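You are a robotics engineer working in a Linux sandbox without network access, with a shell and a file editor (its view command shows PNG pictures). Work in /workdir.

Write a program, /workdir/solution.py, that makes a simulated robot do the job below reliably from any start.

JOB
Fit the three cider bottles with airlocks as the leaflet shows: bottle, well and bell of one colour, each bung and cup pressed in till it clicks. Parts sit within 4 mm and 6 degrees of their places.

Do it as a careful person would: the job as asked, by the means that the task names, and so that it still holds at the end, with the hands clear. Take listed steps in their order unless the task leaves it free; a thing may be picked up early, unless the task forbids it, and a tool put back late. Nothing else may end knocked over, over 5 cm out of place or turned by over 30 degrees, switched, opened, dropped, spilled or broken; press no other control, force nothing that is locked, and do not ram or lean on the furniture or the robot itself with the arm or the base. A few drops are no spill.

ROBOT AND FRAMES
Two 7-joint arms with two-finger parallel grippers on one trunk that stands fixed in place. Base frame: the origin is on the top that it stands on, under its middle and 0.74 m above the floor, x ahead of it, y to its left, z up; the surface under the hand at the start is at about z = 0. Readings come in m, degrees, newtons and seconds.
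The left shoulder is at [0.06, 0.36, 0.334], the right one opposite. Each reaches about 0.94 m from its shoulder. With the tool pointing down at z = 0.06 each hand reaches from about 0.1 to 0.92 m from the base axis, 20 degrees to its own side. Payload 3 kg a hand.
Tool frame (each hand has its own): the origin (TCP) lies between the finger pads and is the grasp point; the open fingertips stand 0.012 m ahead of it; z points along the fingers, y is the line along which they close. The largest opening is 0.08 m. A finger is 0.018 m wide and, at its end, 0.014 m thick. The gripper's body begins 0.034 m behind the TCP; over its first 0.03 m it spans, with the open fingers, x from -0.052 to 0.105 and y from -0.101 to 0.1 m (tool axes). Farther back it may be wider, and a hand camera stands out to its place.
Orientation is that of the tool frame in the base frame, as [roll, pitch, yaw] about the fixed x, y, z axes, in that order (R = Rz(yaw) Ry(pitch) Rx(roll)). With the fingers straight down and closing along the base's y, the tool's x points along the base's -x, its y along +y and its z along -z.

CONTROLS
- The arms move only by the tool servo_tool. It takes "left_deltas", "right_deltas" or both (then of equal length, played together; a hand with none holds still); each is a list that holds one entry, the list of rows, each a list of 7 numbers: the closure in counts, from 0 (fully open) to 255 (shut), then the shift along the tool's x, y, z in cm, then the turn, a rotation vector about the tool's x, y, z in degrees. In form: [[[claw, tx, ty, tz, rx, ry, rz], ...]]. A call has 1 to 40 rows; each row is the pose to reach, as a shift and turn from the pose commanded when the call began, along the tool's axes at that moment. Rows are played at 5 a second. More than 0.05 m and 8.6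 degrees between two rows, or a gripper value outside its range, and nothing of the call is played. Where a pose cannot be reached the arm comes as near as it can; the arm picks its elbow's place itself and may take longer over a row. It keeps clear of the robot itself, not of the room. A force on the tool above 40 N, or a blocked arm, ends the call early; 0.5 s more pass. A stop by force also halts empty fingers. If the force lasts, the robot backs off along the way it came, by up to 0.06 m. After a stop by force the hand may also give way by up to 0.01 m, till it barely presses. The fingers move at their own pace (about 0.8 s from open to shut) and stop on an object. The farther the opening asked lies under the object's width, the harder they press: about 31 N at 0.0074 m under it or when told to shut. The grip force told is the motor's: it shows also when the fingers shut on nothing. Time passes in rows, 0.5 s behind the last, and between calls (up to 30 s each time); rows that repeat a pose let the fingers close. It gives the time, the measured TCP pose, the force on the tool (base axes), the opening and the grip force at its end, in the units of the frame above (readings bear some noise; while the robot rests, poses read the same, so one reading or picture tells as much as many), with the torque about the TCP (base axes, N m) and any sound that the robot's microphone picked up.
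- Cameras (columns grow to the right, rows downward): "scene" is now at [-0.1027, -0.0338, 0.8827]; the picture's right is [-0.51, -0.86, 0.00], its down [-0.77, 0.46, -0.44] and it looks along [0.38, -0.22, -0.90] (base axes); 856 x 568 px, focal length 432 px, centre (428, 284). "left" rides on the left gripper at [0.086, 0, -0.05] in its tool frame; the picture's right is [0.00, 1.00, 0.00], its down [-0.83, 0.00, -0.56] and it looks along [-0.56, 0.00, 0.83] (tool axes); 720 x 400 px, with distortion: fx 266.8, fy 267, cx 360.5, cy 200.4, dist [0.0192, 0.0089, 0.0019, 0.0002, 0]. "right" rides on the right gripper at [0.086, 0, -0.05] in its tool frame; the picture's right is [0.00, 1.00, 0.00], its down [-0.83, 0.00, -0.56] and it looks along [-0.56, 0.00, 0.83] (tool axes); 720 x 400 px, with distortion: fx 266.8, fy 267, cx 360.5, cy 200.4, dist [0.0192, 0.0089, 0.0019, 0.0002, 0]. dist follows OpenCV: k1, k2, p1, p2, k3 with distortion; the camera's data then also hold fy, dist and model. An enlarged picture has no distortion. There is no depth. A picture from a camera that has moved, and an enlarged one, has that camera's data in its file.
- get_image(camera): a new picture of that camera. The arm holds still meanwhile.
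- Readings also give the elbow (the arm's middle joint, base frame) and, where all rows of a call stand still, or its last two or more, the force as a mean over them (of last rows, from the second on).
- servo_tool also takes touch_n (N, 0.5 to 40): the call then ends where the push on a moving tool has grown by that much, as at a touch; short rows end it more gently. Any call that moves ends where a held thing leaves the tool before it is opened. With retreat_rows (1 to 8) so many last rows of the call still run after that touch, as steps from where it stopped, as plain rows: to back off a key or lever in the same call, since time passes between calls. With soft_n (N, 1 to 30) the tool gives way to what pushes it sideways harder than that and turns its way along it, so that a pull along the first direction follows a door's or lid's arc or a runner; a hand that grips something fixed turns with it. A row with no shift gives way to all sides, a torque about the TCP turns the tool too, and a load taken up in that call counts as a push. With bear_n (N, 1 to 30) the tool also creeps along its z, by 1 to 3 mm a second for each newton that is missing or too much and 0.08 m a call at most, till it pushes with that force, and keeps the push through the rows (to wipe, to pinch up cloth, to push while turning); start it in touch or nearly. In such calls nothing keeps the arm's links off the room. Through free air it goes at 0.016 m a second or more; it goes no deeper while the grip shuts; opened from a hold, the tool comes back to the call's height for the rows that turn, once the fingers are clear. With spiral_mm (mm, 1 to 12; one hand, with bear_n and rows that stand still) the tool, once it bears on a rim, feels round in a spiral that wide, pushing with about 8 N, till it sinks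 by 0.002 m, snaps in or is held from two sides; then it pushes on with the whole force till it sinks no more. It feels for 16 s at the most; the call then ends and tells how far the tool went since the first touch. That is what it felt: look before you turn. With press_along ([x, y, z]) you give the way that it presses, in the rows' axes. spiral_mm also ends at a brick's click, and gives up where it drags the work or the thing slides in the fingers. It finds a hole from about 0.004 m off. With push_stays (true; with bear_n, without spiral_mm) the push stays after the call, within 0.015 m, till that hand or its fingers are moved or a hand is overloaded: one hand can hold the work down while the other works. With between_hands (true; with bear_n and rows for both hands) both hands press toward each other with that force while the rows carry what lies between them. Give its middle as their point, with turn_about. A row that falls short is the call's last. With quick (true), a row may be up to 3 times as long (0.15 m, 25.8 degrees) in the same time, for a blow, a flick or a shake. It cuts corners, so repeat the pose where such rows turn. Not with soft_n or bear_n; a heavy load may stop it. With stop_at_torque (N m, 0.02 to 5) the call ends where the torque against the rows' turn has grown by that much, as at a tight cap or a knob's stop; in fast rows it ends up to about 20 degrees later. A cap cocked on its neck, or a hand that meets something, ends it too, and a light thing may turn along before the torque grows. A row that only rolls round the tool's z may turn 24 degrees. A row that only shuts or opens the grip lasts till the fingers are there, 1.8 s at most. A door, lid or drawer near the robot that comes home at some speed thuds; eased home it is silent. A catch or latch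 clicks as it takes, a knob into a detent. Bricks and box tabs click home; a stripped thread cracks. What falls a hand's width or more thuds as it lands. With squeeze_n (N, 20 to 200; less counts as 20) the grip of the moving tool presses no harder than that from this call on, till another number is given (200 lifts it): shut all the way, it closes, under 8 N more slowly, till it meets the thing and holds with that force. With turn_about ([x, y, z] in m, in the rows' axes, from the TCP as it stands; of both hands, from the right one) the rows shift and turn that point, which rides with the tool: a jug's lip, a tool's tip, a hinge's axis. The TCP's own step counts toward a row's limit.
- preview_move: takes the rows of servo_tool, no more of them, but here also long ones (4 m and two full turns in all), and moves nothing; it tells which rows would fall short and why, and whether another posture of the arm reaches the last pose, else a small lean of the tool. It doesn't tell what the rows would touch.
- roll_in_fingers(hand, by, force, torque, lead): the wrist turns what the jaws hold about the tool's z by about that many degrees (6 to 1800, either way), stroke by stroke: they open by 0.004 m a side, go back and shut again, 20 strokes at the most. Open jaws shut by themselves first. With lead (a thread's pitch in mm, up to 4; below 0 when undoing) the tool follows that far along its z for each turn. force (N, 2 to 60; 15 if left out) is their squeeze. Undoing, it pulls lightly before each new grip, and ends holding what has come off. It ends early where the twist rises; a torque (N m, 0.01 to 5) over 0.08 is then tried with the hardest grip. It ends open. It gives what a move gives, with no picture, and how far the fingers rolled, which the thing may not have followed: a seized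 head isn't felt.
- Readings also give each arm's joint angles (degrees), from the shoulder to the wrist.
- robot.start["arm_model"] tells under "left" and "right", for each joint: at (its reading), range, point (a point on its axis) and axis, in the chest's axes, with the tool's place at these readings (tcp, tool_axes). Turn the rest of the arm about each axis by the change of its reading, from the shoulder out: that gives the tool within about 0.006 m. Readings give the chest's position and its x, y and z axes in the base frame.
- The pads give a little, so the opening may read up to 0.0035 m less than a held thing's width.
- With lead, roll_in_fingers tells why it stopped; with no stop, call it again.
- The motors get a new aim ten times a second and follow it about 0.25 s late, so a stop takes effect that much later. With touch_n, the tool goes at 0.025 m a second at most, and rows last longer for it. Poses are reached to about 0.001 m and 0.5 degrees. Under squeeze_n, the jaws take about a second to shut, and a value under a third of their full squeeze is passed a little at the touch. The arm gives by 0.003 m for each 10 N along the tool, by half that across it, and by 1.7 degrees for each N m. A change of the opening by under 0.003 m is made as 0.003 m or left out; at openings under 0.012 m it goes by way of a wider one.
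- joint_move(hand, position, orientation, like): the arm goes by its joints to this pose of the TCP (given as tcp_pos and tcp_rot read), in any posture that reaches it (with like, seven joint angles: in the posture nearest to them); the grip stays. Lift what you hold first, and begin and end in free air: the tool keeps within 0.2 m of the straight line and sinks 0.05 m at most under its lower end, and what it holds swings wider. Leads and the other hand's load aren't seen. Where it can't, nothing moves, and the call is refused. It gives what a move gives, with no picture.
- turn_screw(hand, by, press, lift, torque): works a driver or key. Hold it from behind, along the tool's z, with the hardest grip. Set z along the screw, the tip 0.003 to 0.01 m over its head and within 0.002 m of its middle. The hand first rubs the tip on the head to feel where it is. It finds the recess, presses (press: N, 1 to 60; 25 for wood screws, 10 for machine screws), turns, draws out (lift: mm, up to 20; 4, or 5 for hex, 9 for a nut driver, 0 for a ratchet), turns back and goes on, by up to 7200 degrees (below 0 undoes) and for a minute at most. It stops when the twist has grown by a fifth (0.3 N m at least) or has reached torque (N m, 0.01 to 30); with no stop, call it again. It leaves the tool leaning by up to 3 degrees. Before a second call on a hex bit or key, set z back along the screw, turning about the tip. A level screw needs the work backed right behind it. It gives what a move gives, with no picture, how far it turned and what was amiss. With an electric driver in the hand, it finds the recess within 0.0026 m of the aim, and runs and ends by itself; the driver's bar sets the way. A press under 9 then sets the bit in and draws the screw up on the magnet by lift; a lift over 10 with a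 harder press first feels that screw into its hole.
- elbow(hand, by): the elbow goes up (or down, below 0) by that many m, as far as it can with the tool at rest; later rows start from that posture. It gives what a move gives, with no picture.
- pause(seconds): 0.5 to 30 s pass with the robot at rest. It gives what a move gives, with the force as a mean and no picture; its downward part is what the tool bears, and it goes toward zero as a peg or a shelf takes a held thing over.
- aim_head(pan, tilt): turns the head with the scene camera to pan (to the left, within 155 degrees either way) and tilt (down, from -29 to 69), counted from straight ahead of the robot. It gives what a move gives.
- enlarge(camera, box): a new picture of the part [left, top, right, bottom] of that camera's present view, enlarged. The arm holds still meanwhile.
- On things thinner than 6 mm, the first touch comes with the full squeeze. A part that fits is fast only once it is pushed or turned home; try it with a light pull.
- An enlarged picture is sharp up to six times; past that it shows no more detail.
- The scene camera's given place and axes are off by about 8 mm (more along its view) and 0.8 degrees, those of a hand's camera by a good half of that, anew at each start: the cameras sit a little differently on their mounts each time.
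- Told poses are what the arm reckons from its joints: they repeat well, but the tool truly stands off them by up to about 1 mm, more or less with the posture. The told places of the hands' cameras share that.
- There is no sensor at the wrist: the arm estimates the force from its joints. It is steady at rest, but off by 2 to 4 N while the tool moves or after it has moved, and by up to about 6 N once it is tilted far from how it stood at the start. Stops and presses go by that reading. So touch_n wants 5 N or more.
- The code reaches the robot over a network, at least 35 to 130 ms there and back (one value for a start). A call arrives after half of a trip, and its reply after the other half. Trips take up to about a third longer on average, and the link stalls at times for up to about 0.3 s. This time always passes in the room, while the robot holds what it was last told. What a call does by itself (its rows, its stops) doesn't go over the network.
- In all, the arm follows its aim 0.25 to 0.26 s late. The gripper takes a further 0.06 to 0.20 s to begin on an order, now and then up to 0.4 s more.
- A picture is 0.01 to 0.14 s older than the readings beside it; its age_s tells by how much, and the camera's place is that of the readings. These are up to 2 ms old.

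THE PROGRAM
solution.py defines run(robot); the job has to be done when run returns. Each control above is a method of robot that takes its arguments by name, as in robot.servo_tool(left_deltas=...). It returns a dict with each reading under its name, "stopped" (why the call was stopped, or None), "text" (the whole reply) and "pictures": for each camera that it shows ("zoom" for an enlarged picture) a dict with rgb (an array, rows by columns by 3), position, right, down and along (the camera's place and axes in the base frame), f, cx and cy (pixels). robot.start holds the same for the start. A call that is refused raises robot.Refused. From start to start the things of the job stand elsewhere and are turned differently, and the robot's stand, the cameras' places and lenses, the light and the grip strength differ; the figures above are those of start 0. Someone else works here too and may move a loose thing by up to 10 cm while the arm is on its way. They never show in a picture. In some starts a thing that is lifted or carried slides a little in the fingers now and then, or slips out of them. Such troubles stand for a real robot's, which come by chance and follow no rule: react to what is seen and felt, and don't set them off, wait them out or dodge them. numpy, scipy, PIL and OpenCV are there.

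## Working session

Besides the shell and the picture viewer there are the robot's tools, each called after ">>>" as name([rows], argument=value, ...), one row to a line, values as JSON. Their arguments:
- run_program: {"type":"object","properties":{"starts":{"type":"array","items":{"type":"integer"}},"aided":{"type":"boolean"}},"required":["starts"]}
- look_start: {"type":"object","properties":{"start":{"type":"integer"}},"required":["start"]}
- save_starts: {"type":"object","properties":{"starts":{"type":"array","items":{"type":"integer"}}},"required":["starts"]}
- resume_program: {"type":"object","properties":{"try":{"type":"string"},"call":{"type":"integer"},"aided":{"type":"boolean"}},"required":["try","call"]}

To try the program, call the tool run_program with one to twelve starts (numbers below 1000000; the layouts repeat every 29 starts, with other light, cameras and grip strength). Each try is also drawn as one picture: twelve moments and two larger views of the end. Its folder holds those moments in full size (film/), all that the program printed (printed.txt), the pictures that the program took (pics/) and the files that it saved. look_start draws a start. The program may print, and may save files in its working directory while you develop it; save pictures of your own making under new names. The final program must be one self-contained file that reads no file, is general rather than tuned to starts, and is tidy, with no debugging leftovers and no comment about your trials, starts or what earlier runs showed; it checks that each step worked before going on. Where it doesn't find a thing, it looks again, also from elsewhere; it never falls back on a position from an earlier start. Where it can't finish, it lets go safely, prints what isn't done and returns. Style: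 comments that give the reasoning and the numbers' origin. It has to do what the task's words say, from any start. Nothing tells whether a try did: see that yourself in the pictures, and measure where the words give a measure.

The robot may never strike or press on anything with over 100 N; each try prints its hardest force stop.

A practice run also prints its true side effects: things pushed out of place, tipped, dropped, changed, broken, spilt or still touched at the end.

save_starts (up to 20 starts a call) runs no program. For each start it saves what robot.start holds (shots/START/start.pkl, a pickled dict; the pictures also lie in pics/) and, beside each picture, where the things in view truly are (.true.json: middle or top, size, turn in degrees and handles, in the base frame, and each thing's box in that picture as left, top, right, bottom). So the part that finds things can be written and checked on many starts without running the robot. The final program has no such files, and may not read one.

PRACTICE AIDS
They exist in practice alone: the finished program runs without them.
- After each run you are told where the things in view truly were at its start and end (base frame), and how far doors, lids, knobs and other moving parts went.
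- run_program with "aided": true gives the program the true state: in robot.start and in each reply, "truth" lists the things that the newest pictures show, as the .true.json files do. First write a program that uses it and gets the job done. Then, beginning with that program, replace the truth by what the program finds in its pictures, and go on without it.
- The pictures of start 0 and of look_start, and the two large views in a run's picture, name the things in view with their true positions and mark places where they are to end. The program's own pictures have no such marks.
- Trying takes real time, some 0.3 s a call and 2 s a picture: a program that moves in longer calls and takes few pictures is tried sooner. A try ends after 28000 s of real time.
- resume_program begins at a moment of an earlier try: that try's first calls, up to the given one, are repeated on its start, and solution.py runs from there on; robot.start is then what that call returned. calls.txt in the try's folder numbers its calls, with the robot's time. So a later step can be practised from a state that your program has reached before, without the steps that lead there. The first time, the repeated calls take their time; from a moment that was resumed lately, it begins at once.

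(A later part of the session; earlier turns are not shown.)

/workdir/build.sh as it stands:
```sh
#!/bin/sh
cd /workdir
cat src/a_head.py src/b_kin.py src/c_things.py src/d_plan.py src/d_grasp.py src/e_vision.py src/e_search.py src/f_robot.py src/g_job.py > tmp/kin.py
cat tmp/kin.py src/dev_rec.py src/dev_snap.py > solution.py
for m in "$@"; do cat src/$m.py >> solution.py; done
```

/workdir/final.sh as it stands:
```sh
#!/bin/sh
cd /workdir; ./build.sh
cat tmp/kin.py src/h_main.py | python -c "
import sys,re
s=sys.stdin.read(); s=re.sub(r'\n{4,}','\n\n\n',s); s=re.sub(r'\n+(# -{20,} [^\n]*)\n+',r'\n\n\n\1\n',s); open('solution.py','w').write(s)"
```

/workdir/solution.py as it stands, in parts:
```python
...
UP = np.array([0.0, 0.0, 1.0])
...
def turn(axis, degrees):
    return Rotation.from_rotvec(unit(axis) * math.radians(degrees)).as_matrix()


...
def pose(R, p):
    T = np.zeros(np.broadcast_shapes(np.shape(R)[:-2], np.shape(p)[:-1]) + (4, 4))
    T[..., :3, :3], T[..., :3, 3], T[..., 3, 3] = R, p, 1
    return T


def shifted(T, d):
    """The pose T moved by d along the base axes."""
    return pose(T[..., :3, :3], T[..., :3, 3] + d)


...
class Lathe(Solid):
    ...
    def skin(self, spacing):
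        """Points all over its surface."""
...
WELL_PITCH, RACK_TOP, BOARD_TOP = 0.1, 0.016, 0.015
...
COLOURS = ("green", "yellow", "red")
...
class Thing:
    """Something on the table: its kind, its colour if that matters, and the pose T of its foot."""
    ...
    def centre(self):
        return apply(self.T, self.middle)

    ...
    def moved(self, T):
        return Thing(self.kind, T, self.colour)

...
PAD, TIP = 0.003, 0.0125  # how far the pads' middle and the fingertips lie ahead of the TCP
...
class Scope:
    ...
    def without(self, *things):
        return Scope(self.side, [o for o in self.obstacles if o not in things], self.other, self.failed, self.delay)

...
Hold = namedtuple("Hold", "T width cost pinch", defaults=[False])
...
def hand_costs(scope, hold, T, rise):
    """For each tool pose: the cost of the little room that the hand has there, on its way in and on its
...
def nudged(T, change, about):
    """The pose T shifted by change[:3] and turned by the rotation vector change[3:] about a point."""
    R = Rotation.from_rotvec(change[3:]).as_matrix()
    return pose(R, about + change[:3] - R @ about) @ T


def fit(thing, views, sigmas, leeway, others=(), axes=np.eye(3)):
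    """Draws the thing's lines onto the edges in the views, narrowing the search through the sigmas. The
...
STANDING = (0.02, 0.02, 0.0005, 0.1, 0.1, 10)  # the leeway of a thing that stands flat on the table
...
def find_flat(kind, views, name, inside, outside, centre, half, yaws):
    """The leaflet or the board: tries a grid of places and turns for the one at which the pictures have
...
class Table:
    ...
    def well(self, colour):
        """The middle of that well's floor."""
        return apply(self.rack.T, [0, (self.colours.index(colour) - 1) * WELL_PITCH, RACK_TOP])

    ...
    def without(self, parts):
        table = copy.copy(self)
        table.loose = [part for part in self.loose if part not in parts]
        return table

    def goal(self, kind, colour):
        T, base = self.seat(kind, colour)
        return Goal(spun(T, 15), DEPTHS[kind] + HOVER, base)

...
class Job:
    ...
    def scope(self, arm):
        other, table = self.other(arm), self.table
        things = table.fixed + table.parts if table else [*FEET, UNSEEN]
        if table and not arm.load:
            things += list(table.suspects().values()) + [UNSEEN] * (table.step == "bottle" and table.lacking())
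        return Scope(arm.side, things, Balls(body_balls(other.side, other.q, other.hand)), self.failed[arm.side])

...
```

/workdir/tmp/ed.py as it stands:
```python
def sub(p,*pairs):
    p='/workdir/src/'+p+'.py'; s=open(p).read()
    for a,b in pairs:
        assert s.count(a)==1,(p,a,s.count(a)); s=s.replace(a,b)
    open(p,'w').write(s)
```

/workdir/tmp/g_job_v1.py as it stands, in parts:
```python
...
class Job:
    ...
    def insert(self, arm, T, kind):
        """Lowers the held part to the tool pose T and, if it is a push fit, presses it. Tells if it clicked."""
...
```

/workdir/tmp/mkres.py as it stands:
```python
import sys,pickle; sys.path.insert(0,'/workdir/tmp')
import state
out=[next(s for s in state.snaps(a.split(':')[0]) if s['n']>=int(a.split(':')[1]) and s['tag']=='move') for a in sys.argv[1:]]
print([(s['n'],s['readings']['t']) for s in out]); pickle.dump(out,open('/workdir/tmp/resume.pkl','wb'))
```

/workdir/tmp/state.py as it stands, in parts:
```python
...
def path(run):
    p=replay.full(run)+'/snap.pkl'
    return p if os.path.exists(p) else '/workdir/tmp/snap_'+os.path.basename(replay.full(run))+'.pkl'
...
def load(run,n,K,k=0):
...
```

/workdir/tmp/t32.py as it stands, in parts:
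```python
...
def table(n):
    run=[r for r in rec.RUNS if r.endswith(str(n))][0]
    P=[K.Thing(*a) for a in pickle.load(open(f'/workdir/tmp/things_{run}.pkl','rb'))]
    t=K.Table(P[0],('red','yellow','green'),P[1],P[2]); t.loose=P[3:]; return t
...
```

```bash
cd /workdir/tmp; cat > e4.py <<'E'
import sys,re; sys.path.insert(0,'/workdir/tmp')
from ed import sub
sub('d_grasp',
('''        found.append(Hold(pose(R, [-0.007 * np.sign(slant), 0, TIP] - R @ (0.0322 * UP)), 0.031, 4 + abs(slant) / 60, True))
''','''        T = pose(R, [-0.007 * np.sign(slant), 0, TIP] - R @ (0.0322 * UP))
        found.append(Hold(T, 0.031, 4 + abs(slant) / 60, pinch=True))
'''),
('''        cost = np.maximum(cost, hand_costs(scope.without(goal.pushed), hold, shifted(T, share * goal.sweep), goal.rise)[0])
''','''        on_the_way = shifted(T, share * goal.sweep)
        cost = np.maximum(cost, hand_costs(scope.without(goal.pushed), hold, on_the_way, goal.rise)[0])
'''))
sub('e_search',
('''        found.append(fit(Thing(kind, pose(turn(UP, yaw), places[spot])), views, (0.01, 0.005, 0.0025, 0.0012), STANDING))
''','''        guess = Thing(kind, pose(turn(UP, yaw), places[spot]))
        found.append(fit(guess, views, (0.01, 0.005, 0.0025, 0.0012), STANDING))
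'''),
('''    inside, outside = (np.concatenate([np.array([(x, y, BOARD_TOP) for y in np.linspace(-0.09, 0.09, 6)]) @ turn(UP, a).T
                                       for a in range(0, 360, 90)]) for x in (0.103, 0.128))
    board, support = find_flat("board", views, "board", inside, outside, [0.33, rack.centre[1], 0], (0.2, 0.58),
                               np.arange(-42, 43, 6))
''','''    inside, outside = ([turn(UP, a) @ (x, y, BOARD_TOP) for a in range(0, 360, 90) for y in np.linspace(-0.09, 0.09, 6)]
                       for x in (0.103, 0.128))
    board, _ = find_flat("board", views, "board", inside, outside, [0.33, rack.centre[1], 0], (0.2, 0.58),
                         np.arange(-42, 43, 6))
'''),
('''                end, upper = (points[points[:, 2] < points[:, 2].min() + height] for height in (0.012, np.ptp(skin[:, 2])))
''','''                heights = points[:, 2] - points[:, 2].min()
                end, upper = points[heights < 0.012], points[heights < np.ptp(skin[:, 2])]
'''))
sub('g_job',
('''            guess = arm.load.moved(to_base @ nudged(arm.hold.T, np.array([x, 0, z, 0, math.radians(degrees), 0]), PAD * UP))
''','''            slip = np.array([x, 0, z, 0, math.radians(degrees), 0])
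            guess = arm.load.moved(to_base @ nudged(arm.hold.T, slip, PAD * UP))
'''),
('''                shift = min((self.table.well(colour) - part.centre for colour in COLOURS), key=np.linalg.norm) * [1, 1, 0]
''','''                shifts = [(self.table.well(colour) - part.centre) * [1, 1, 0] for colour in COLOURS]
                shift = min(shifts, key=np.linalg.norm)
'''))
E
python e4.py; cd ..; ./final.sh; awk 'length>120' solution.py; python -c "import solution; print('ok')"; rm -rf __pycache__; cd tmp; export OMP_NUM_THREADS=1 OPENBLAS_NUM_THREADS=1; cat c9.py | head -30; time python c9.py 035_start349 035_start332 | cut -c1-300
```

```text
ok
"""survey regression against the truth of the layout"""
import sys,time,pickle,json; from c1 import *
from kin import *
np.set_printoptions(precision=3,suppress=True)
def truth(s):
    T={}
    for f in glob.glob(f'/workdir/shots/{s}/pics/*.true.json'):
        d=json.load(open(f))
        for t in (d if isinstance(d,list) else d.get('things',[])):
            if 'centre' in t: T[(t['name'],tuple(t['centre']))]=t
    return list(T.values())
if __name__=='__main__':
  for run in sys.argv[1:]:
    t0=time.time(); arms,V=survey_views(run)
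    rack,cols=K.find_wells(V[0],[0.3,0.05],(0.25,0.6)); rack=K.calibrate(rack,V)
    W=[v for v in V if v.wide]
    t=Table(rack,cols,*(fit(f(W,rack)[0],V,(0.0012,0.0007),STANDING)[0] for f in (find_leaflet,find_board)))
    t.search(V,[0.3,rack.centre[1]],(0.32,0.64)); T=truth(int(run[-3:])%29); bad=[]; unk=0
    for p in t.loose:
        ts=[x for x in T if p.kind in x['name'] and (p.colour or '') in x['name']]
        x=min(ts,key=lambda x:math.dist(x['centre'],p.centre),default=None); e=math.dist(x['centre'],p.centre) if x else 1
        if e>.05 and len(ts)<(1 if p.colour else 3): unk+=1
        elif e>.004 or abs(x['tilt']-angle_between(p.axis,UP))>10: bad.append((str(p),p.centre,round(e*1000),round(angle_between(p.axis,UP)),x['tilt']))
    print(run[-3:],int(run[-3:])%29,'%.0fs'%(time.time()-t0),'unk',unk,t.missing() or '',bad or '',flush=True)
    pickle.dump(([(p.kind,p.T,p.colour) for p in t.fixed[:3]+t.loose],cols,{s:a.mount for s,a in arms.items()}),open(f'tab_{run}.pkl','wb'))
349 1 42s unk 0  
332 13 39s unk 1  
real	1m22.900s
user	1m22.988s
sys	0m0.859s
```

>>> run_program(starts=[400,401,402,403,404,405,406,407])

```text
start 400: the program ran to its end; ended at 925 s after 697 calls; force stops 0; side effects: none; picture: runs/037_start400/film.png
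truly, at the start (base frame, m): green cider bottle middle [0.408, 0.25, 0.084], turned -18.0 degrees; green airlock bell middle [0.264, -0.121, 0.043], turned -150.0 degrees; yellow cider bottle middle [0.265, 0.403, 0.084], turned -28.0 degrees; yellow airlock bell middle [0.467, -0.213, 0.028], turned 90.0 degrees; red airlock bell middle [0.165, 0.041, 0.028], turned 129.0 degrees; rubber bung middle [0.384, 0.08, 0.016], turned -174.0 degrees; airlock cup middle [0.348, -0.337, 0.019], turned 137.0 degrees; rubber bung middle [0.156, -0.091, 0.016], turned -118.0 degrees; airlock cup middle [0.413, -0.004, 0.019], turned -41.0 degrees; rubber bung middle [0.375, -0.154, 0.031], turned -170.0 degrees; airlock cup middle [0.21, -0.322, 0.019], turned -134.0 degrees; leaflet middle [0.616, 0.168, 0.133], turned -99.0 degrees; airlock board middle [0.317, -0.179, 0.016], turned -89.0 degrees
truly, at the end (base frame, m): green cider bottle middle [0.27, 0.25, 0.1], turned -6.0 degrees; green airlock bell middle [0.271, 0.249, 0.255], turned -178.0 degrees; yellow cider bottle middle [0.271, 0.15, 0.1], turned -68.0 degrees; yellow airlock bell middle [0.272, 0.15, 0.255], turned 148.0 degrees; red cider bottle middle [0.271, 0.05, 0.1], turned 134.0 degrees; red airlock bell middle [0.272, 0.05, 0.255], turned 73.0 degrees; rubber bung middle [0.27, 0.25, 0.185], turned 128.0 degrees; airlock cup middle [0.271, 0.15, 0.225], turned -44.0 degrees; rubber bung middle [0.271, 0.15, 0.185], turned -113.0 degrees; airlock cup middle [0.272, 0.05, 0.225], turned -38.0 degrees; rubber bung middle [0.271, 0.05, 0.185], turned -173.0 degrees; airlock cup middle [0.27, 0.25, 0.225], turned 74.0 degrees
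Trying anew: the green bell is no longer where it was.
All three bottles are fitted with their airlocks.

start 401: the program ran to its end; ended at 834 s after 684 calls; force stops 0; side effects: none; picture: runs/037_start401/film.png
truly, at the start (base frame, m): green cider bottle middle [0.291, 0.192, 0.084], turned 98.0 degrees; green airlock bell middle [0.248, -0.599, 0.028], turned -121.0 degrees; yellow cider bottle middle [0.379, 0.092, 0.084], turned 65.0 degrees; yellow airlock bell middle [0.408, -0.266, 0.028], turned -105.0 degrees; red cider bottle middle [0.184, 0.053, 0.084], turned 130.0 degrees; red airlock bell middle [0.415, -0.616, 0.028], turned -129.0 degrees; rubber bung middle [0.382, -0.288, 0.016], turned -108.0 degrees; airlock cup middle [0.243, -0.351, 0.034], turned -123.0 degrees; rubber bung middle [0.146, -0.209, 0.016], turned -54.0 degrees; airlock cup middle [0.415, -0.692, 0.019], turned -35.0 degrees; rubber bung middle [0.433, -0.55, 0.031], turned 5.0 degrees; leaflet middle [0.604, -0.166, 0.133], turned -106.0 degrees; airlock board middle [0.32, -0.465, 0.016], turned -90.0 degrees
truly, at the end (base frame, m): green cider bottle middle [0.27, -0.049, 0.1], turned -2.0 degrees; green airlock bell middle [0.27, -0.049, 0.255], turned -19.0 degrees; yellow cider bottle middle [0.271, -0.15, 0.1], turned 32.0 degrees; yellow airlock bell middle [0.27, -0.149, 0.255], turned 36.0 degrees; red cider bottle middle [0.27, -0.25, 0.1], turned 179.0 degrees; red airlock bell middle [0.268, -0.251, 0.255], turned -71.0 degrees; rubber bung middle [0.27, -0.049, 0.185], turned -36.0 degrees; airlock cup middle [0.27, -0.048, 0.225], turned 53.0 degrees; rubber bung middle [0.27, -0.25, 0.185], turned -173.0 degrees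; airlock cup middle [0.27, -0.15, 0.225], turned -69.0 degrees; rubber bung middle [0.27, -0.15, 0.185], turned 102.0 degrees; airlock cup middle [0.269, -0.25, 0.225], turned -72.0 degrees
Trying anew: the yellow bell lies otherwise than planned for.
All three bottles are fitted with their airlocks.

start 402: the program ran to its end; ended at 902 s after 718 calls; force stops 0; side effects: none; picture: runs/037_start402/film.png
truly, at the start (base frame, m): green cider bottle middle [0.394, 0.268, 0.084], turned -135.0 degrees; green airlock bell middle [0.488, -0.231, 0.028], turned -115.0 degrees; yellow cider bottle middle [0.402, 0.158, 0.084], turned -180.0 degrees; yellow airlock bell middle [0.489, -0.143, 0.028], turned -96.0 degrees; red cider bottle middle [0.426, 0.445, 0.084], turned 39.0 degrees; red airlock bell middle [0.228, 0.084, 0.044], turned -4.0 degrees; rubber bung middle [0.313, -0.296, 0.016], turned -26.0 degrees; airlock cup middle [0.284, -0.146, 0.034], turned 168.0 degrees; rubber bung middle [0.373, -0.197, 0.031], turned 164.0 degrees; airlock cup middle [0.468, 0.052, 0.019], turned -171.0 degrees; rubber bung middle [0.178, -0.163, 0.016], turned 96.0 degrees; airlock cup middle [0.138, -0.107, 0.02], turned -30.0 degrees; leaflet middle [0.586, 0.147, 0.133], turned -93.0 degrees; airlock board middle [0.32, -0.165, 0.016], turned -90.0 degrees
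truly, at the end (base frame, m): green cider bottle middle [0.271, 0.251, 0.1], turned 145.0 degrees; green airlock bell middle [0.271, 0.251, 0.256], turned -115.0 degrees; yellow cider bottle middle [0.269, 0.15, 0.1], turned -177.0 degrees; yellow airlock bell middle [0.268, 0.151, 0.255], turned -10.0 degrees; red cider bottle middle [0.271, 0.05, 0.1], turned -26.0 degrees; red airlock bell middle [0.271, 0.051, 0.255], turned 54.0 degrees; rubber bung middle [0.271, 0.251, 0.186], turned -141.0 degrees; airlock cup middle [0.271, 0.05, 0.225], turned -32.0 degrees; rubber bung middle [0.271, 0.05, 0.185], turned 127.0 degrees; airlock cup middle [0.271, 0.251, 0.225], turned 48.0 degrees; rubber bung middle [0.269, 0.15, 0.185], turned 67.0 degrees; airlock cup middle [0.269, 0.151, 0.225], turned -88.0 degrees
All three bottles are fitted with their airlocks.

start 403: the program ran to its end; ended at 900 s after 697 calls; force stops 0; side effects: none; picture: runs/037_start403/film.png
truly, at the start (base frame, m): green cider bottle middle [0.241, 0.419, 0.084], turned 8.0 degrees; green airlock bell middle [0.452, -0.179, 0.028], turned 57.0 degrees; yellow cider bottle middle [0.33, 0.372, 0.084], turned 160.0 degrees; yellow airlock bell middle [0.396, 0.096, 0.023], turned -18.0 degrees; red cider bottle middle [0.406, 0.242, 0.084], turned -157.0 degrees; red airlock bell middle [0.433, -0.329, 0.028], turned 53.0 degrees; rubber bung middle [0.203, -0.307, 0.016], turned -14.0 degrees; airlock cup middle [0.183, -0.013, 0.019], turned -137.0 degrees; rubber bung middle [0.184, 0.096, 0.014], turned -93.0 degrees; airlock cup middle [0.391, -0.346, 0.019], turned 141.0 degrees; rubber bung middle [0.368, 0.013, 0.016], turned -89.0 degrees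; airlock cup middle [0.338, -0.24, 0.034], turned -170.0 degrees; leaflet middle [0.611, 0.083, 0.133], turned -88.0 degrees; airlock board middle [0.305, -0.17, 0.016], turned -89.0 degrees
truly, at the end (base frame, m): green cider bottle middle [0.269, 0.25, 0.1], turned -1.0 degrees; green airlock bell middle [0.269, 0.25, 0.255], turned 47.0 degrees; yellow cider bottle middle [0.269, 0.149, 0.1], turned 127.0 degrees; yellow airlock bell middle [0.269, 0.15, 0.255], turned 64.0 degrees; red cider bottle middle [0.27, 0.049, 0.1], turned 162.0 degrees; red airlock bell middle [0.269, 0.048, 0.255], turned 89.0 degrees; rubber bung middle [0.269, 0.15, 0.185], turned -67.0 degrees; airlock cup middle [0.269, 0.15, 0.225], turned 1.0 degrees; rubber bung middle [0.27, 0.049, 0.185], turned -113.0 degrees; airlock cup middle [0.27, 0.049, 0.225], turned 123.0 degrees; rubber bung middle [0.269, 0.25, 0.185], turned -79.0 degrees; airlock cup middle [0.269, 0.25, 0.225], turned -100.0 degrees
Trying anew: the yellow bottle has slipped from the fingers.
Trying anew: the cup has slipped from the fingers.
All three bottles are fitted with their airlocks.

start 404: the program ran to its end; ended at 849 s after 649 calls; force stops 0; side effects: none; picture: runs/037_start404/film.png
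truly, at the start (base frame, m): green cider bottle middle [0.4, 0.08, 0.084], turned -47.0 degrees; green airlock bell middle [0.302, -0.447, 0.043], turned -88.0 degrees; yellow cider bottle middle [0.425, 0.238, 0.084], turned -168.0 degrees; yellow airlock bell middle [0.142, -0.095, 0.028], turned -142.0 degrees; red cider bottle middle [0.206, 0.218, 0.084], turned 64.0 degrees; red airlock bell middle [0.295, -0.223, 0.028], turned -173.0 degrees; rubber bung middle [0.445, -0.54, 0.016], turned -45.0 degrees; rubber bung middle [0.406, -0.094, 0.016], turned -121.0 degrees; airlock cup middle [0.387, -0.168, 0.019], turned 140.0 degrees; rubber bung middle [0.327, -0.534, 0.016], turned -18.0 degrees; airlock cup middle [0.406, -0.219, 0.019], turned 111.0 degrees; leaflet middle [0.602, 0.056, 0.133], turned -96.0 degrees; airlock board middle [0.336, -0.376, 0.016], turned -88.0 degrees
truly, at the end (base frame, m): green cider bottle middle [0.27, 0.051, 0.1], turned -131.0 degrees; green airlock bell middle [0.269, 0.051, 0.255], turned -98.0 degrees; yellow cider bottle middle [0.271, -0.049, 0.1], turned -178.0 degrees; yellow airlock bell middle [0.272, -0.049, 0.255], turned -78.0 degrees; red cider bottle middle [0.27, -0.149, 0.1], turned 80.0 degrees; red airlock bell middle [0.269, -0.148, 0.255], turned -174.0 degrees; rubber bung middle [0.27, -0.149, 0.185], turned 54.0 degrees; airlock cup middle [0.269, -0.149, 0.225], turned -76.0 degrees; rubber bung middle [0.27, 0.051, 0.185], turned -113.0 degrees; airlock cup middle [0.271, -0.049, 0.225], turned -83.0 degrees; rubber bung middle [0.271, -0.049, 0.185], turned 38.0 degrees; airlock cup middle [0.27, 0.051, 0.225], turned 139.0 degrees
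All three bottles are fitted with their airlocks.

start 405: the program ran to its end; ended at 811 s after 641 calls; force stops 0; side effects: none; picture: runs/037_start405/film.png
truly, at the start (base frame, m): green cider bottle middle [0.245, 0.643, 0.084], turned -138.0 degrees; green airlock bell middle [0.141, -0.084, 0.028], turned -100.0 degrees; yellow cider bottle middle [0.342, 0.613, 0.084], turned 33.0 degrees; yellow airlock bell middle [0.361, 0.024, 0.043], turned -113.0 degrees; red cider bottle middle [0.412, 0.464, 0.084], turned 130.0 degrees; red airlock bell middle [0.453, -0.152, 0.028], turned 33.0 degrees; rubber bung middle [0.173, -0.167, 0.016], turned 59.0 degrees; airlock cup middle [0.164, 0.128, 0.019], turned 178.0 degrees; rubber bung middle [0.37, -0.205, 0.016], turned 21.0 degrees; airlock cup middle [0.278, 0.002, 0.034], turned -18.0 degrees; rubber bung middle [0.24, -0.22, 0.016], turned 52.0 degrees; airlock cup middle [0.469, -0.085, 0.019], turned -79.0 degrees; leaflet middle [0.607, 0.199, 0.133], turned -86.0 degrees; airlock board middle [0.325, -0.051, 0.016], turned -89.0 degrees
truly, at the end (base frame, m): green cider bottle middle [0.269, 0.351, 0.1], turned 156.0 degrees; green airlock bell middle [0.268, 0.351, 0.255], turned -70.0 degrees; yellow cider bottle middle [0.27, 0.251, 0.1], turned -36.0 degrees; yellow airlock bell middle [0.272, 0.251, 0.255], turned -123.0 degrees; red cider bottle middle [0.271, 0.149, 0.1], turned 85.0 degrees; red airlock bell middle [0.269, 0.15, 0.255], turned 82.0 degrees; rubber bung middle [0.271, 0.15, 0.185], turned 22.0 degrees; airlock cup middle [0.271, 0.15, 0.225], turned -45.0 degrees; rubber bung middle [0.269, 0.351, 0.185], turned 53.0 degrees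; airlock cup middle [0.269, 0.351, 0.225], turned 28.0 degrees; rubber bung middle [0.27, 0.251, 0.185], turned 1.0 degrees; airlock cup middle [0.271, 0.251, 0.225], turned 75.0 degrees
All three bottles are fitted with their airlocks.

start 406: the program ran to its end; ended at 816 s after 672 calls; force stops 0; side effects: none; picture: runs/037_start406/film.png
truly, at the start (base frame, m): green cider bottle middle [0.29, -0.042, 0.084], turned -158.0 degrees; green airlock bell middle [0.275, -0.404, 0.044], turned 117.0 degrees; yellow cider bottle middle [0.063, -0.18, 0.084], turned 156.0 degrees; red cider bottle middle [0.094, -0.081, 0.084], turned -149.0 degrees; red airlock bell middle [0.203, -0.292, 0.028], turned 54.0 degrees; airlock cup middle [0.468, -0.294, 0.019], turned -16.0 degrees; rubber bung middle [0.305, -0.586, 0.031], turned 18.0 degrees; airlock cup middle [0.529, -0.773, 0.019], turned 153.0 degrees; rubber bung middle [0.304, -0.679, 0.031], turned -117.0 degrees; airlock cup middle [0.378, -0.509, 0.034], turned 73.0 degrees; leaflet middle [0.58, -0.378, 0.133], turned -90.0 degrees; airlock board middle [0.344, -0.587, 0.016], turned -90.0 degrees
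truly, at the end (base frame, m): green cider bottle middle [0.269, -0.151, 0.1], turned -143.0 degrees; green airlock bell middle [0.27, -0.151, 0.255], turned 83.0 degrees; yellow cider bottle middle [0.27, -0.251, 0.1], turned 115.0 degrees; yellow airlock bell middle [0.27, -0.251, 0.255], turned 105.0 degrees; red cider bottle middle [0.269, -0.351, 0.1], turned -124.0 degrees; red airlock bell middle [0.269, -0.351, 0.255], turned 25.0 degrees; rubber bung middle [0.27, -0.251, 0.185], turned 128.0 degrees; airlock cup middle [0.269, -0.351, 0.225], turned -45.0 degrees; rubber bung middle [0.269, -0.151, 0.185], turned 67.0 degrees; airlock cup middle [0.27, -0.251, 0.225], turned 18.0 degrees; rubber bung middle [0.269, -0.351, 0.185], turned -126.0 degrees; airlock cup middle [0.269, -0.151, 0.225], turned 28.0 degrees
Trying anew: the cup is no longer where it was.
All three bottles are fitted with their airlocks.

start 407: the program ran to its end; ended at 1009 s after 733 calls; force stops 0; side effects: none; picture: runs/037_start407/film.png
truly, at the start (base frame, m): green cider bottle middle [0.253, 0.358, 0.084], turned -2.0 degrees; green airlock bell middle [0.403, -0.113, 0.028], turned 174.0 degrees; yellow cider bottle middle [0.401, 0.441, 0.084], turned -63.0 degrees; yellow airlock bell middle [0.265, -0.06, 0.044], turned 130.0 degrees; red cider bottle middle [0.138, 0.183, 0.084], turned 158.0 degrees; red airlock bell middle [0.177, -0.172, 0.028], turned 123.0 degrees; rubber bung middle [0.38, -0.429, 0.016], turned 34.0 degrees; airlock cup middle [0.407, 0.157, 0.019], turned -153.0 degrees; rubber bung middle [0.34, 0.01, 0.016], turned -51.0 degrees; airlock cup middle [0.145, -0.087, 0.019], turned 111.0 degrees; rubber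 bung middle [0.174, -0.336, 0.016], turned -19.0 degrees; airlock cup middle [0.163, -0.267, 0.019], turned -106.0 degrees; leaflet middle [0.602, 0.102, 0.133], turned -101.0 degrees
truly, at the end (base frame, m): green cider bottle middle [0.269, 0.149, 0.1], turned -3.0 degrees; green airlock bell middle [0.269, 0.149, 0.255], turned 109.0 degrees; yellow cider bottle middle [0.27, 0.049, 0.1], turned -112.0 degrees; yellow airlock bell middle [0.27, 0.049, 0.255], turned 115.0 degrees; red cider bottle middle [0.27, -0.051, 0.1], turned 179.0 degrees; red airlock bell middle [0.271, -0.052, 0.255], turned 73.0 degrees; rubber bung middle [0.269, 0.149, 0.185], turned 67.0 degrees; airlock cup middle [0.269, 0.149, 0.225], turned -108.0 degrees; rubber bung middle [0.27, 0.049, 0.185], turned -38.0 degrees; airlock cup middle [0.27, 0.049, 0.225], turned -8.0 degrees; rubber bung middle [0.27, -0.051, 0.185], turned 53.0 degrees; airlock cup middle [0.27, -0.051, 0.225], turned -7.0 degrees
All three bottles are fitted with their airlocks.
```

```bash
cd /workdir; cp solution.py tmp/final_037.py; cmp solution.py runs/037_start403/solution.py && echo same
```

```text
same
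```

View /workdir/runs/037_start403/film.png

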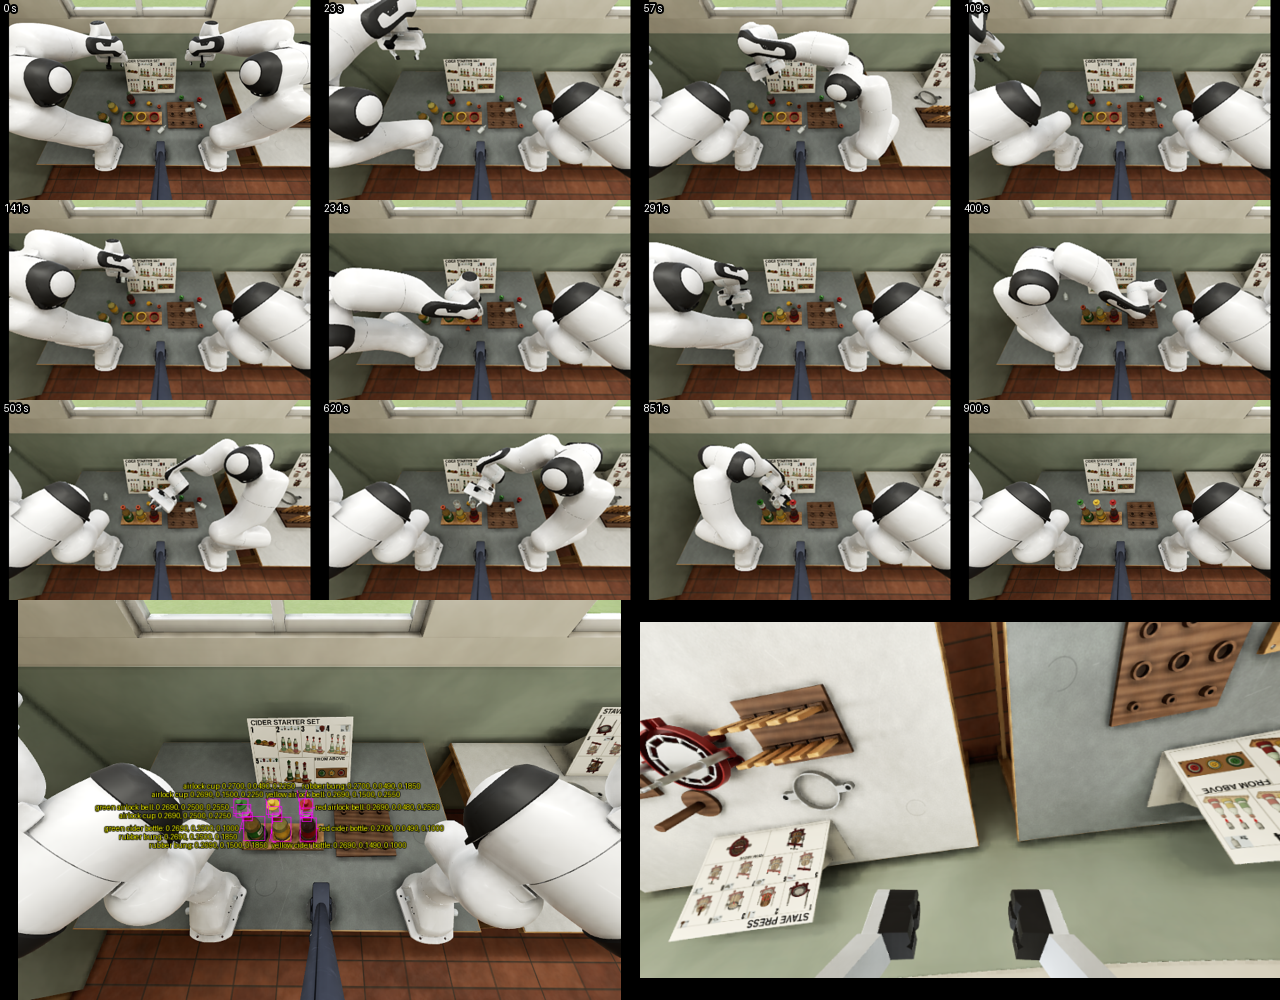

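>>> run_program(starts=[408,409,410,411,412,413,414,415])

```text
start 408: the program ran to its end; ended at 1015 s after 739 calls; force stops 0; side effects: none; picture: runs/038_start408/film.png
truly, at the start (base frame, m): green cider bottle middle [0.296, 0.676, 0.084], turned 22.0 degrees; green airlock bell middle [0.13, 0.129, 0.023], turned -177.0 degrees; yellow airlock bell middle [0.532, -0.032, 0.028], turned 87.0 degrees; red cider bottle middle [0.376, 0.486, 0.084], turned -172.0 degrees; red airlock bell middle [0.444, 0.098, 0.028], turned -59.0 degrees; rubber bung middle [0.17, -0.191, 0.016], turned -46.0 degrees; airlock cup middle [0.52, 0.035, 0.019], turned 65.0 degrees; rubber bung middle [0.156, 0.177, 0.016], turned 72.0 degrees; airlock cup middle [0.345, 0.156, 0.019], turned 93.0 degrees; rubber bung middle [0.515, -0.114, 0.016], turned -70.0 degrees; airlock cup middle [0.239, -0.1, 0.019], turned 95.0 degrees; leaflet middle [0.611, 0.287, 0.133], turned -86.0 degrees; airlock board middle [0.374, -0.045, 0.016], turned -86.0 degrees
truly, at the end (base frame, m): green cider bottle middle [0.27, 0.351, 0.1], turned -3.0 degrees; green airlock bell middle [0.272, 0.353, 0.255], turned 153.0 degrees; yellow cider bottle middle [0.27, 0.251, 0.1], turned 108.0 degrees; yellow airlock bell middle [0.271, 0.251, 0.255], turned -54.0 degrees; red cider bottle middle [0.271, 0.151, 0.1], turned 113.0 degrees; red airlock bell middle [0.27, 0.151, 0.255], turned -38.0 degrees; rubber bung middle [0.27, 0.251, 0.185], turned -87.0 degrees; airlock cup middle [0.27, 0.151, 0.225], turned -89.0 degrees; rubber bung middle [0.27, 0.351, 0.185], turned -7.0 degrees; airlock cup middle [0.271, 0.251, 0.225], turned 60.0 degrees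; rubber bung middle [0.271, 0.151, 0.185], turned 57.0 degrees; airlock cup middle [0.271, 0.352, 0.225], turned 90.0 degrees
Trying anew: the cup has slipped from the fingers.
Trying anew: the left arm did not arrive as planned.
Trying anew: the yellow bottle has slipped from the fingers.
Trying anew: the yellow bell has slipped from the fingers.
Trying anew: the yellow bell lies otherwise than planned for.
All three bottles are fitted with their airlocks.

start 409: the program ran to its end; ended at 875 s after 686 calls; force stops 0; side effects: none; picture: runs/038_start409/film.png
truly, at the start (base frame, m): green cider bottle middle [0.338, 0.471, 0.084], turned -96.0 degrees; green airlock bell middle [0.376, -0.138, 0.043], turned 3.0 degrees; yellow cider bottle middle [0.232, 0.539, 0.084], turned 74.0 degrees; yellow airlock bell middle [0.342, 0.074, 0.028], turned 80.0 degrees; red cider bottle middle [0.4, 0.3, 0.084], turned -34.0 degrees; red airlock bell middle [0.319, -0.193, 0.043], turned 85.0 degrees; rubber bung middle [0.228, -0.185, 0.031], turned 148.0 degrees; airlock cup middle [0.376, -0.043, 0.034], turned -60.0 degrees; rubber bung middle [0.162, -0.002, 0.016], turned 115.0 degrees; airlock cup middle [0.138, -0.183, 0.019], turned 146.0 degrees; rubber bung middle [0.338, -0.321, 0.016], turned -56.0 degrees; airlock cup middle [0.317, -0.059, 0.034], turned 5.0 degrees; leaflet middle [0.614, 0.1, 0.133], turned -87.0 degrees; airlock board middle [0.284, -0.147, 0.016], turned -93.0 degrees
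truly, at the end (base frame, m): green cider bottle middle [0.271, 0.25, 0.1], turned -112.0 degrees; green airlock bell middle [0.271, 0.25, 0.255], turned -47.0 degrees; yellow cider bottle middle [0.27, 0.149, 0.1], turned -10.0 degrees; yellow airlock bell middle [0.269, 0.149, 0.255], turned 75.0 degrees; red cider bottle middle [0.27, 0.051, 0.1], turned -64.0 degrees; red airlock bell middle [0.272, 0.052, 0.255], turned 30.0 degrees; rubber bung middle [0.27, 0.149, 0.185], turned 45.0 degrees; airlock cup middle [0.271, 0.25, 0.225], turned 35.0 degrees; rubber bung middle [0.271, 0.25, 0.185], turned -67.0 degrees; airlock cup middle [0.271, 0.051, 0.225], turned -2.0 degrees; rubber bung middle [0.27, 0.051, 0.185], turned -31.0 degrees; airlock cup middle [0.27, 0.149, 0.225], turned 45.0 degrees
All three bottles are fitted with their airlocks.

start 410: the program ran to its end; ended at 1421 s after 954 calls; force stops 0; side effects: none; picture: runs/038_start410/film.png
truly, at the start (base frame, m): green cider bottle middle [0.033, 0.182, 0.084], turned -14.0 degrees; green airlock bell middle [0.414, -0.24, 0.028], turned 0.0 degrees; yellow cider bottle middle [0.414, 0.043, 0.084], turned -113.0 degrees; yellow airlock bell middle [0.433, -0.084, 0.028], turned 21.0 degrees; red cider bottle middle [0.445, 0.209, 0.084], turned -63.0 degrees; red airlock bell middle [0.37, -0.571, 0.028], turned 36.0 degrees; rubber bung middle [0.348, -0.135, 0.013], turned -34.0 degrees; airlock cup middle [0.5, -0.55, 0.019], turned -158.0 degrees; rubber bung middle [0.221, -0.34, 0.027], turned -77.0 degrees; airlock cup middle [0.179, -0.249, 0.019], turned -119.0 degrees; rubber bung middle [0.195, -0.338, 0.014], turned 148.0 degrees; airlock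 cup middle [0.297, -0.298, 0.019], turned -94.0 degrees; leaflet middle [0.608, -0.071, 0.133], turned -83.0 degrees; airlock board middle [0.344, -0.441, 0.016], turned -92.0 degrees
truly, at the end (base frame, m): green cider bottle middle [0.27, -0.001, 0.1], turned 49.0 degrees; green airlock bell middle [0.271, 0.0, 0.255], turned -10.0 degrees; yellow cider bottle middle [0.269, -0.1, 0.1], turned -157.0 degrees; yellow airlock bell middle [0.269, -0.101, 0.255], turned 86.0 degrees; red cider bottle middle [0.27, -0.199, 0.1], turned -113.0 degrees; red airlock bell middle [0.269, -0.199, 0.255], turned 106.0 degrees; rubber bung middle [0.27, -0.199, 0.185], turned -159.0 degrees; airlock cup middle [0.269, -0.1, 0.225], turned -45.0 degrees; rubber bung middle [0.269, -0.1, 0.185], turned -113.0 degrees; airlock cup middle [0.27, -0.199, 0.225], turned 7.0 degrees; rubber bung middle [0.27, -0.001, 0.185], turned -53.0 degrees; airlock cup middle [0.27, -0.001, 0.225], turned 142.0 degrees
Trying anew: the bung lies otherwise than planned for.
Trying anew: the cup does not find its hole.
Trying anew: the cup does not find its hole.
All three bottles are fitted with their airlocks.

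start 411: the program ran to its end; ended at 753 s after 588 calls; force stops 0; side effects: none; picture: runs/038_start411/film.png
truly, at the start (base frame, m): green cider bottle middle [0.165, 0.045, 0.084], turned 23.0 degrees; green airlock bell middle [0.432, -0.464, 0.028], turned 89.0 degrees; yellow cider bottle middle [0.409, 0.005, 0.084], turned 179.0 degrees; yellow airlock bell middle [0.294, -0.513, 0.043], turned -7.0 degrees; red cider bottle middle [0.429, 0.134, 0.084], turned 31.0 degrees; red airlock bell middle [0.466, -0.668, 0.043], turned -38.0 degrees; rubber bung middle [0.35, -0.365, 0.013], turned 71.0 degrees; rubber bung middle [0.257, -0.245, 0.032], turned 41.0 degrees; airlock cup middle [0.461, -0.54, 0.034], turned 63.0 degrees; rubber bung middle [0.43, -0.366, 0.016], turned 166.0 degrees; leaflet middle [0.62, -0.197, 0.133], turned -80.0 degrees; airlock board middle [0.357, -0.605, 0.016], turned -84.0 degrees
truly, at the end (base frame, m): green cider bottle middle [0.27, -0.15, 0.1], turned 2.0 degrees; green airlock bell middle [0.27, -0.151, 0.255], turned 134.0 degrees; yellow cider bottle middle [0.269, -0.251, 0.1], turned 178.0 degrees; yellow airlock bell middle [0.268, -0.25, 0.255], turned 35.0 degrees; red cider bottle middle [0.27, -0.349, 0.1], turned 44.0 degrees; red airlock bell middle [0.27, -0.349, 0.255], turned -18.0 degrees; rubber bung middle [0.27, -0.349, 0.185], turned -113.0 degrees; airlock cup middle [0.269, -0.25, 0.225], turned -30.0 degrees; rubber bung middle [0.269, -0.251, 0.185], turned 7.0 degrees; airlock cup middle [0.27, -0.15, 0.225], turned 126.0 degrees; rubber bung middle [0.27, -0.15, 0.185], turned -158.0 degrees; airlock cup middle [0.27, -0.349, 0.225], turned -79.0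 degrees
All three bottles are fitted with their airlocks.

start 412: the program ran to its end; ended at 901 s after 683 calls; force stops 0; side effects: none; picture: runs/038_start412/film.png
truly, at the start (base frame, m): green cider bottle middle [0.085, 0.219, 0.084], turned -19.0 degrees; green airlock bell middle [0.166, -0.273, 0.028], turned 54.0 degrees; yellow cider bottle middle [0.331, 0.243, 0.084], turned -55.0 degrees; yellow airlock bell middle [0.384, -0.547, 0.043], turned 173.0 degrees; red cider bottle middle [0.137, -0.049, 0.084], turned 164.0 degrees; rubber bung middle [0.224, -0.099, 0.032], turned 58.0 degrees; airlock cup middle [0.272, -0.425, 0.034], turned 143.0 degrees; rubber bung middle [0.449, -0.507, 0.031], turned -169.0 degrees; airlock cup middle [0.36, -0.631, 0.019], turned 10.0 degrees; rubber bung middle [0.42, -0.603, 0.016], turned -85.0 degrees; airlock cup middle [0.443, -0.216, 0.019], turned -156.0 degrees; leaflet middle [0.583, -0.098, 0.133], turned -91.0 degrees; airlock board middle [0.333, -0.453, 0.016], turned -85.0 degrees
truly, at the end (base frame, m): green cider bottle middle [0.269, -0.05, 0.1], turned 54.0 degrees; green airlock bell middle [0.269, -0.05, 0.255], turned 90.0 degrees; yellow cider bottle middle [0.27, -0.15, 0.1], turned 170.0 degrees; yellow airlock bell middle [0.27, -0.151, 0.255], turned -54.0 degrees; red cider bottle middle [0.269, -0.25, 0.1], turned 151.0 degrees; red airlock bell middle [0.27, -0.25, 0.255], turned -75.0 degrees; rubber bung middle [0.269, -0.25, 0.185], turned 26.0 degrees; airlock cup middle [0.269, -0.05, 0.225], turned 29.0 degrees; rubber bung middle [0.269, -0.05, 0.185], turned -142.0 degrees; airlock cup middle [0.27, -0.15, 0.225], turned -24.0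 degrees; rubber bung middle [0.27, -0.15, 0.185], turned 53.0 degrees; airlock cup middle [0.269, -0.25, 0.225], turned -49.0 degrees
Trying anew: the green bottle lies otherwise than planned for.
All three bottles are fitted with their airlocks.

start 413: the program ran to its end; ended at 876 s after 675 calls; force stops 0; side effects: none; picture: runs/038_start413/film.png
truly, at the start (base frame, m): green cider bottle middle [0.437, 0.311, 0.084], turned -153.0 degrees; green airlock bell middle [0.169, -0.269, 0.028], turned -3.0 degrees; yellow cider bottle middle [0.393, 0.197, 0.084], turned 144.0 degrees; yellow airlock bell middle [0.294, -0.048, 0.044], turned 177.0 degrees; red cider bottle middle [0.223, 0.307, 0.084], turned -14.0 degrees; rubber bung middle [0.365, -0.49, 0.016], turned 179.0 degrees; airlock cup middle [0.492, -0.371, 0.019], turned 38.0 degrees; rubber bung middle [0.188, -0.202, 0.016], turned -2.0 degrees; airlock cup middle [0.397, 0.015, 0.019], turned -94.0 degrees; rubber bung middle [0.429, -0.168, 0.016], turned -60.0 degrees; airlock cup middle [0.272, -0.227, 0.034], turned 169.0 degrees; leaflet middle [0.603, -0.055, 0.133], turned -95.0 degrees; airlock board middle [0.32, -0.315, 0.016], turned -90.0 degrees
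truly, at the end (base frame, m): green cider bottle middle [0.27, 0.1, 0.1], turned 172.0 degrees; green airlock bell middle [0.271, 0.101, 0.255], turned 9.0 degrees; yellow cider bottle middle [0.27, 0.001, 0.1], turned 119.0 degrees; yellow airlock bell middle [0.272, 0.001, 0.255], turned 118.0 degrees; red cider bottle middle [0.27, -0.1, 0.1], turned 6.0 degrees; red airlock bell middle [0.272, -0.102, 0.255], turned -56.0 degrees; rubber bung middle [0.27, -0.101, 0.185], turned -149.0 degrees; airlock cup middle [0.271, -0.101, 0.225], turned -42.0 degrees; rubber bung middle [0.27, 0.1, 0.185], turned -78.0 degrees; airlock cup middle [0.27, 0.1, 0.225], turned 0.0 degrees; rubber bung middle [0.271, 0.001, 0.185], turned -53.0 degrees; airlock cup middle [0.271, 0.0, 0.225], turned -8.0 degrees
All three bottles are fitted with their airlocks.

start 414: the program ran to its end; ended at 926 s after 723 calls; force stops 0; side effects: none; picture: runs/038_start414/film.png
truly, at the start (base frame, m): green cider bottle middle [0.222, 0.256, 0.084], turned 172.0 degrees; green airlock bell middle [0.382, -0.469, 0.043], turned 37.0 degrees; yellow cider bottle middle [0.13, 0.055, 0.084], turned 98.0 degrees; yellow airlock bell middle [0.254, -0.283, 0.028], turned 117.0 degrees; red cider bottle middle [0.121, -0.115, 0.084], turned -108.0 degrees; rubber bung middle [0.414, -0.107, 0.016], turned -54.0 degrees; airlock cup middle [0.178, -0.27, 0.019], turned -110.0 degrees; rubber bung middle [0.331, -0.569, 0.016], turned -85.0 degrees; rubber bung middle [0.377, -0.255, 0.016], turned 170.0 degrees; airlock cup middle [0.382, -0.174, 0.019], turned 22.0 degrees; leaflet middle [0.571, -0.063, 0.133], turned -87.0 degrees; airlock board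 middle [0.32, -0.415, 0.016], turned -90.0 degrees
truly, at the end (base frame, m): green cider bottle middle [0.27, 0.0, 0.1], turned -139.0 degrees; green airlock bell middle [0.269, 0.0, 0.255], turned 116.0 degrees; yellow cider bottle middle [0.269, -0.101, 0.1], turned 106.0 degrees; yellow airlock bell middle [0.269, -0.1, 0.255], turned -17.0 degrees; red cider bottle middle [0.271, -0.199, 0.1], turned -128.0 degrees; red airlock bell middle [0.27, -0.199, 0.255], turned 16.0 degrees; rubber bung middle [0.269, -0.101, 0.185], turned 22.0 degrees; airlock cup middle [0.269, 0.0, 0.225], turned 69.0 degrees; rubber bung middle [0.269, 0.0, 0.185], turned 38.0 degrees; airlock cup middle [0.269, -0.101, 0.225], turned -79.0 degrees; rubber bung middle [0.271, -0.199, 0.185], turned -127.0 degrees; airlock cup middle [0.271, -0.199, 0.225], turned -34.0 degrees
Trying anew: the cup has slipped from the fingers.
Trying anew: the cup lies otherwise than planned for.
Trying anew: the green bottle lies otherwise than planned for.
Trying anew: the green bell is no longer where it was.
All three bottles are fitted with their airlocks.

start 415: the program ran to its end; ended at 2333 s after 2048 calls; force stops 0; side effects: none; picture: runs/038_start415/film.png
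truly, at the start (base frame, m): green cider bottle middle [0.347, 0.322, 0.084], turned 44.0 degrees; green airlock bell middle [0.141, -0.209, 0.028], turned -153.0 degrees; yellow cider bottle middle [0.441, 0.496, 0.084], turned -178.0 degrees; yellow airlock bell middle [0.256, -0.276, 0.028], turned 152.0 degrees; red cider bottle middle [0.257, 0.583, 0.084], turned -138.0 degrees; red airlock bell middle [0.431, -0.194, 0.028], turned -41.0 degrees; rubber bung middle [0.268, 0.068, 0.032], turned -32.0 degrees; airlock cup middle [0.24, -0.042, 0.034], turned -31.0 degrees; rubber bung middle [0.368, -0.235, 0.016], turned -173.0 degrees; airlock cup middle [0.408, 0.176, 0.019], turned 92.0 degrees; rubber bung middle [0.348, 0.051, 0.016], turned -178.0 degrees; airlock cup middle [0.177, -0.136, 0.034], turned 134.0 degrees; leaflet middle [0.538, 0.175, 0.133], turned -96.0 degrees
truly, at the end (base frame, m): green cider bottle middle [0.221, 0.3, 0.1], turned -33.0 degrees; green airlock bell middle [0.207, 0.301, 0.276], turned -107.0 degrees; yellow cider bottle middle [0.22, 0.199, 0.1], turned 137.0 degrees; yellow airlock bell middle [0.221, 0.2, 0.255], turned 97.0 degrees; red cider bottle middle [0.221, 0.099, 0.1], turned 167.0 degrees; red airlock bell middle [0.22, 0.099, 0.255], turned 6.0 degrees; rubber bung middle [0.22, 0.199, 0.185], turned -8.0 degrees; airlock cup middle [0.218, 0.3, 0.226], turned 29.0 degrees; rubber bung middle [0.22, 0.099, 0.185], turned -171.0 degrees; airlock cup middle [0.22, 0.199, 0.225], turned 25.0 degrees; rubber bung middle [0.22, 0.3, 0.186], turned 141.0 degrees; airlock cup middle [0.22, 0.099, 0.225], turned 12.0 degrees
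Trying anew: the bung is no longer where it was.
Trying anew: the green bell has slipped from the fingers.
Trying anew: the green bell is no longer where it was.
Trying anew: the left arm cannot move straight on.
Trying anew: a bell is not to be found.
Trying anew: the green bell is no longer where it was.
Trying anew: the left arm cannot move straight on.
Trying anew: a bell is not to be found.
Trying anew: the green bell is no longer where it was.
Trying anew: a bell is not to be found.
Trying anew: a bell is not to be found.
Not done: bell at the green well.
```

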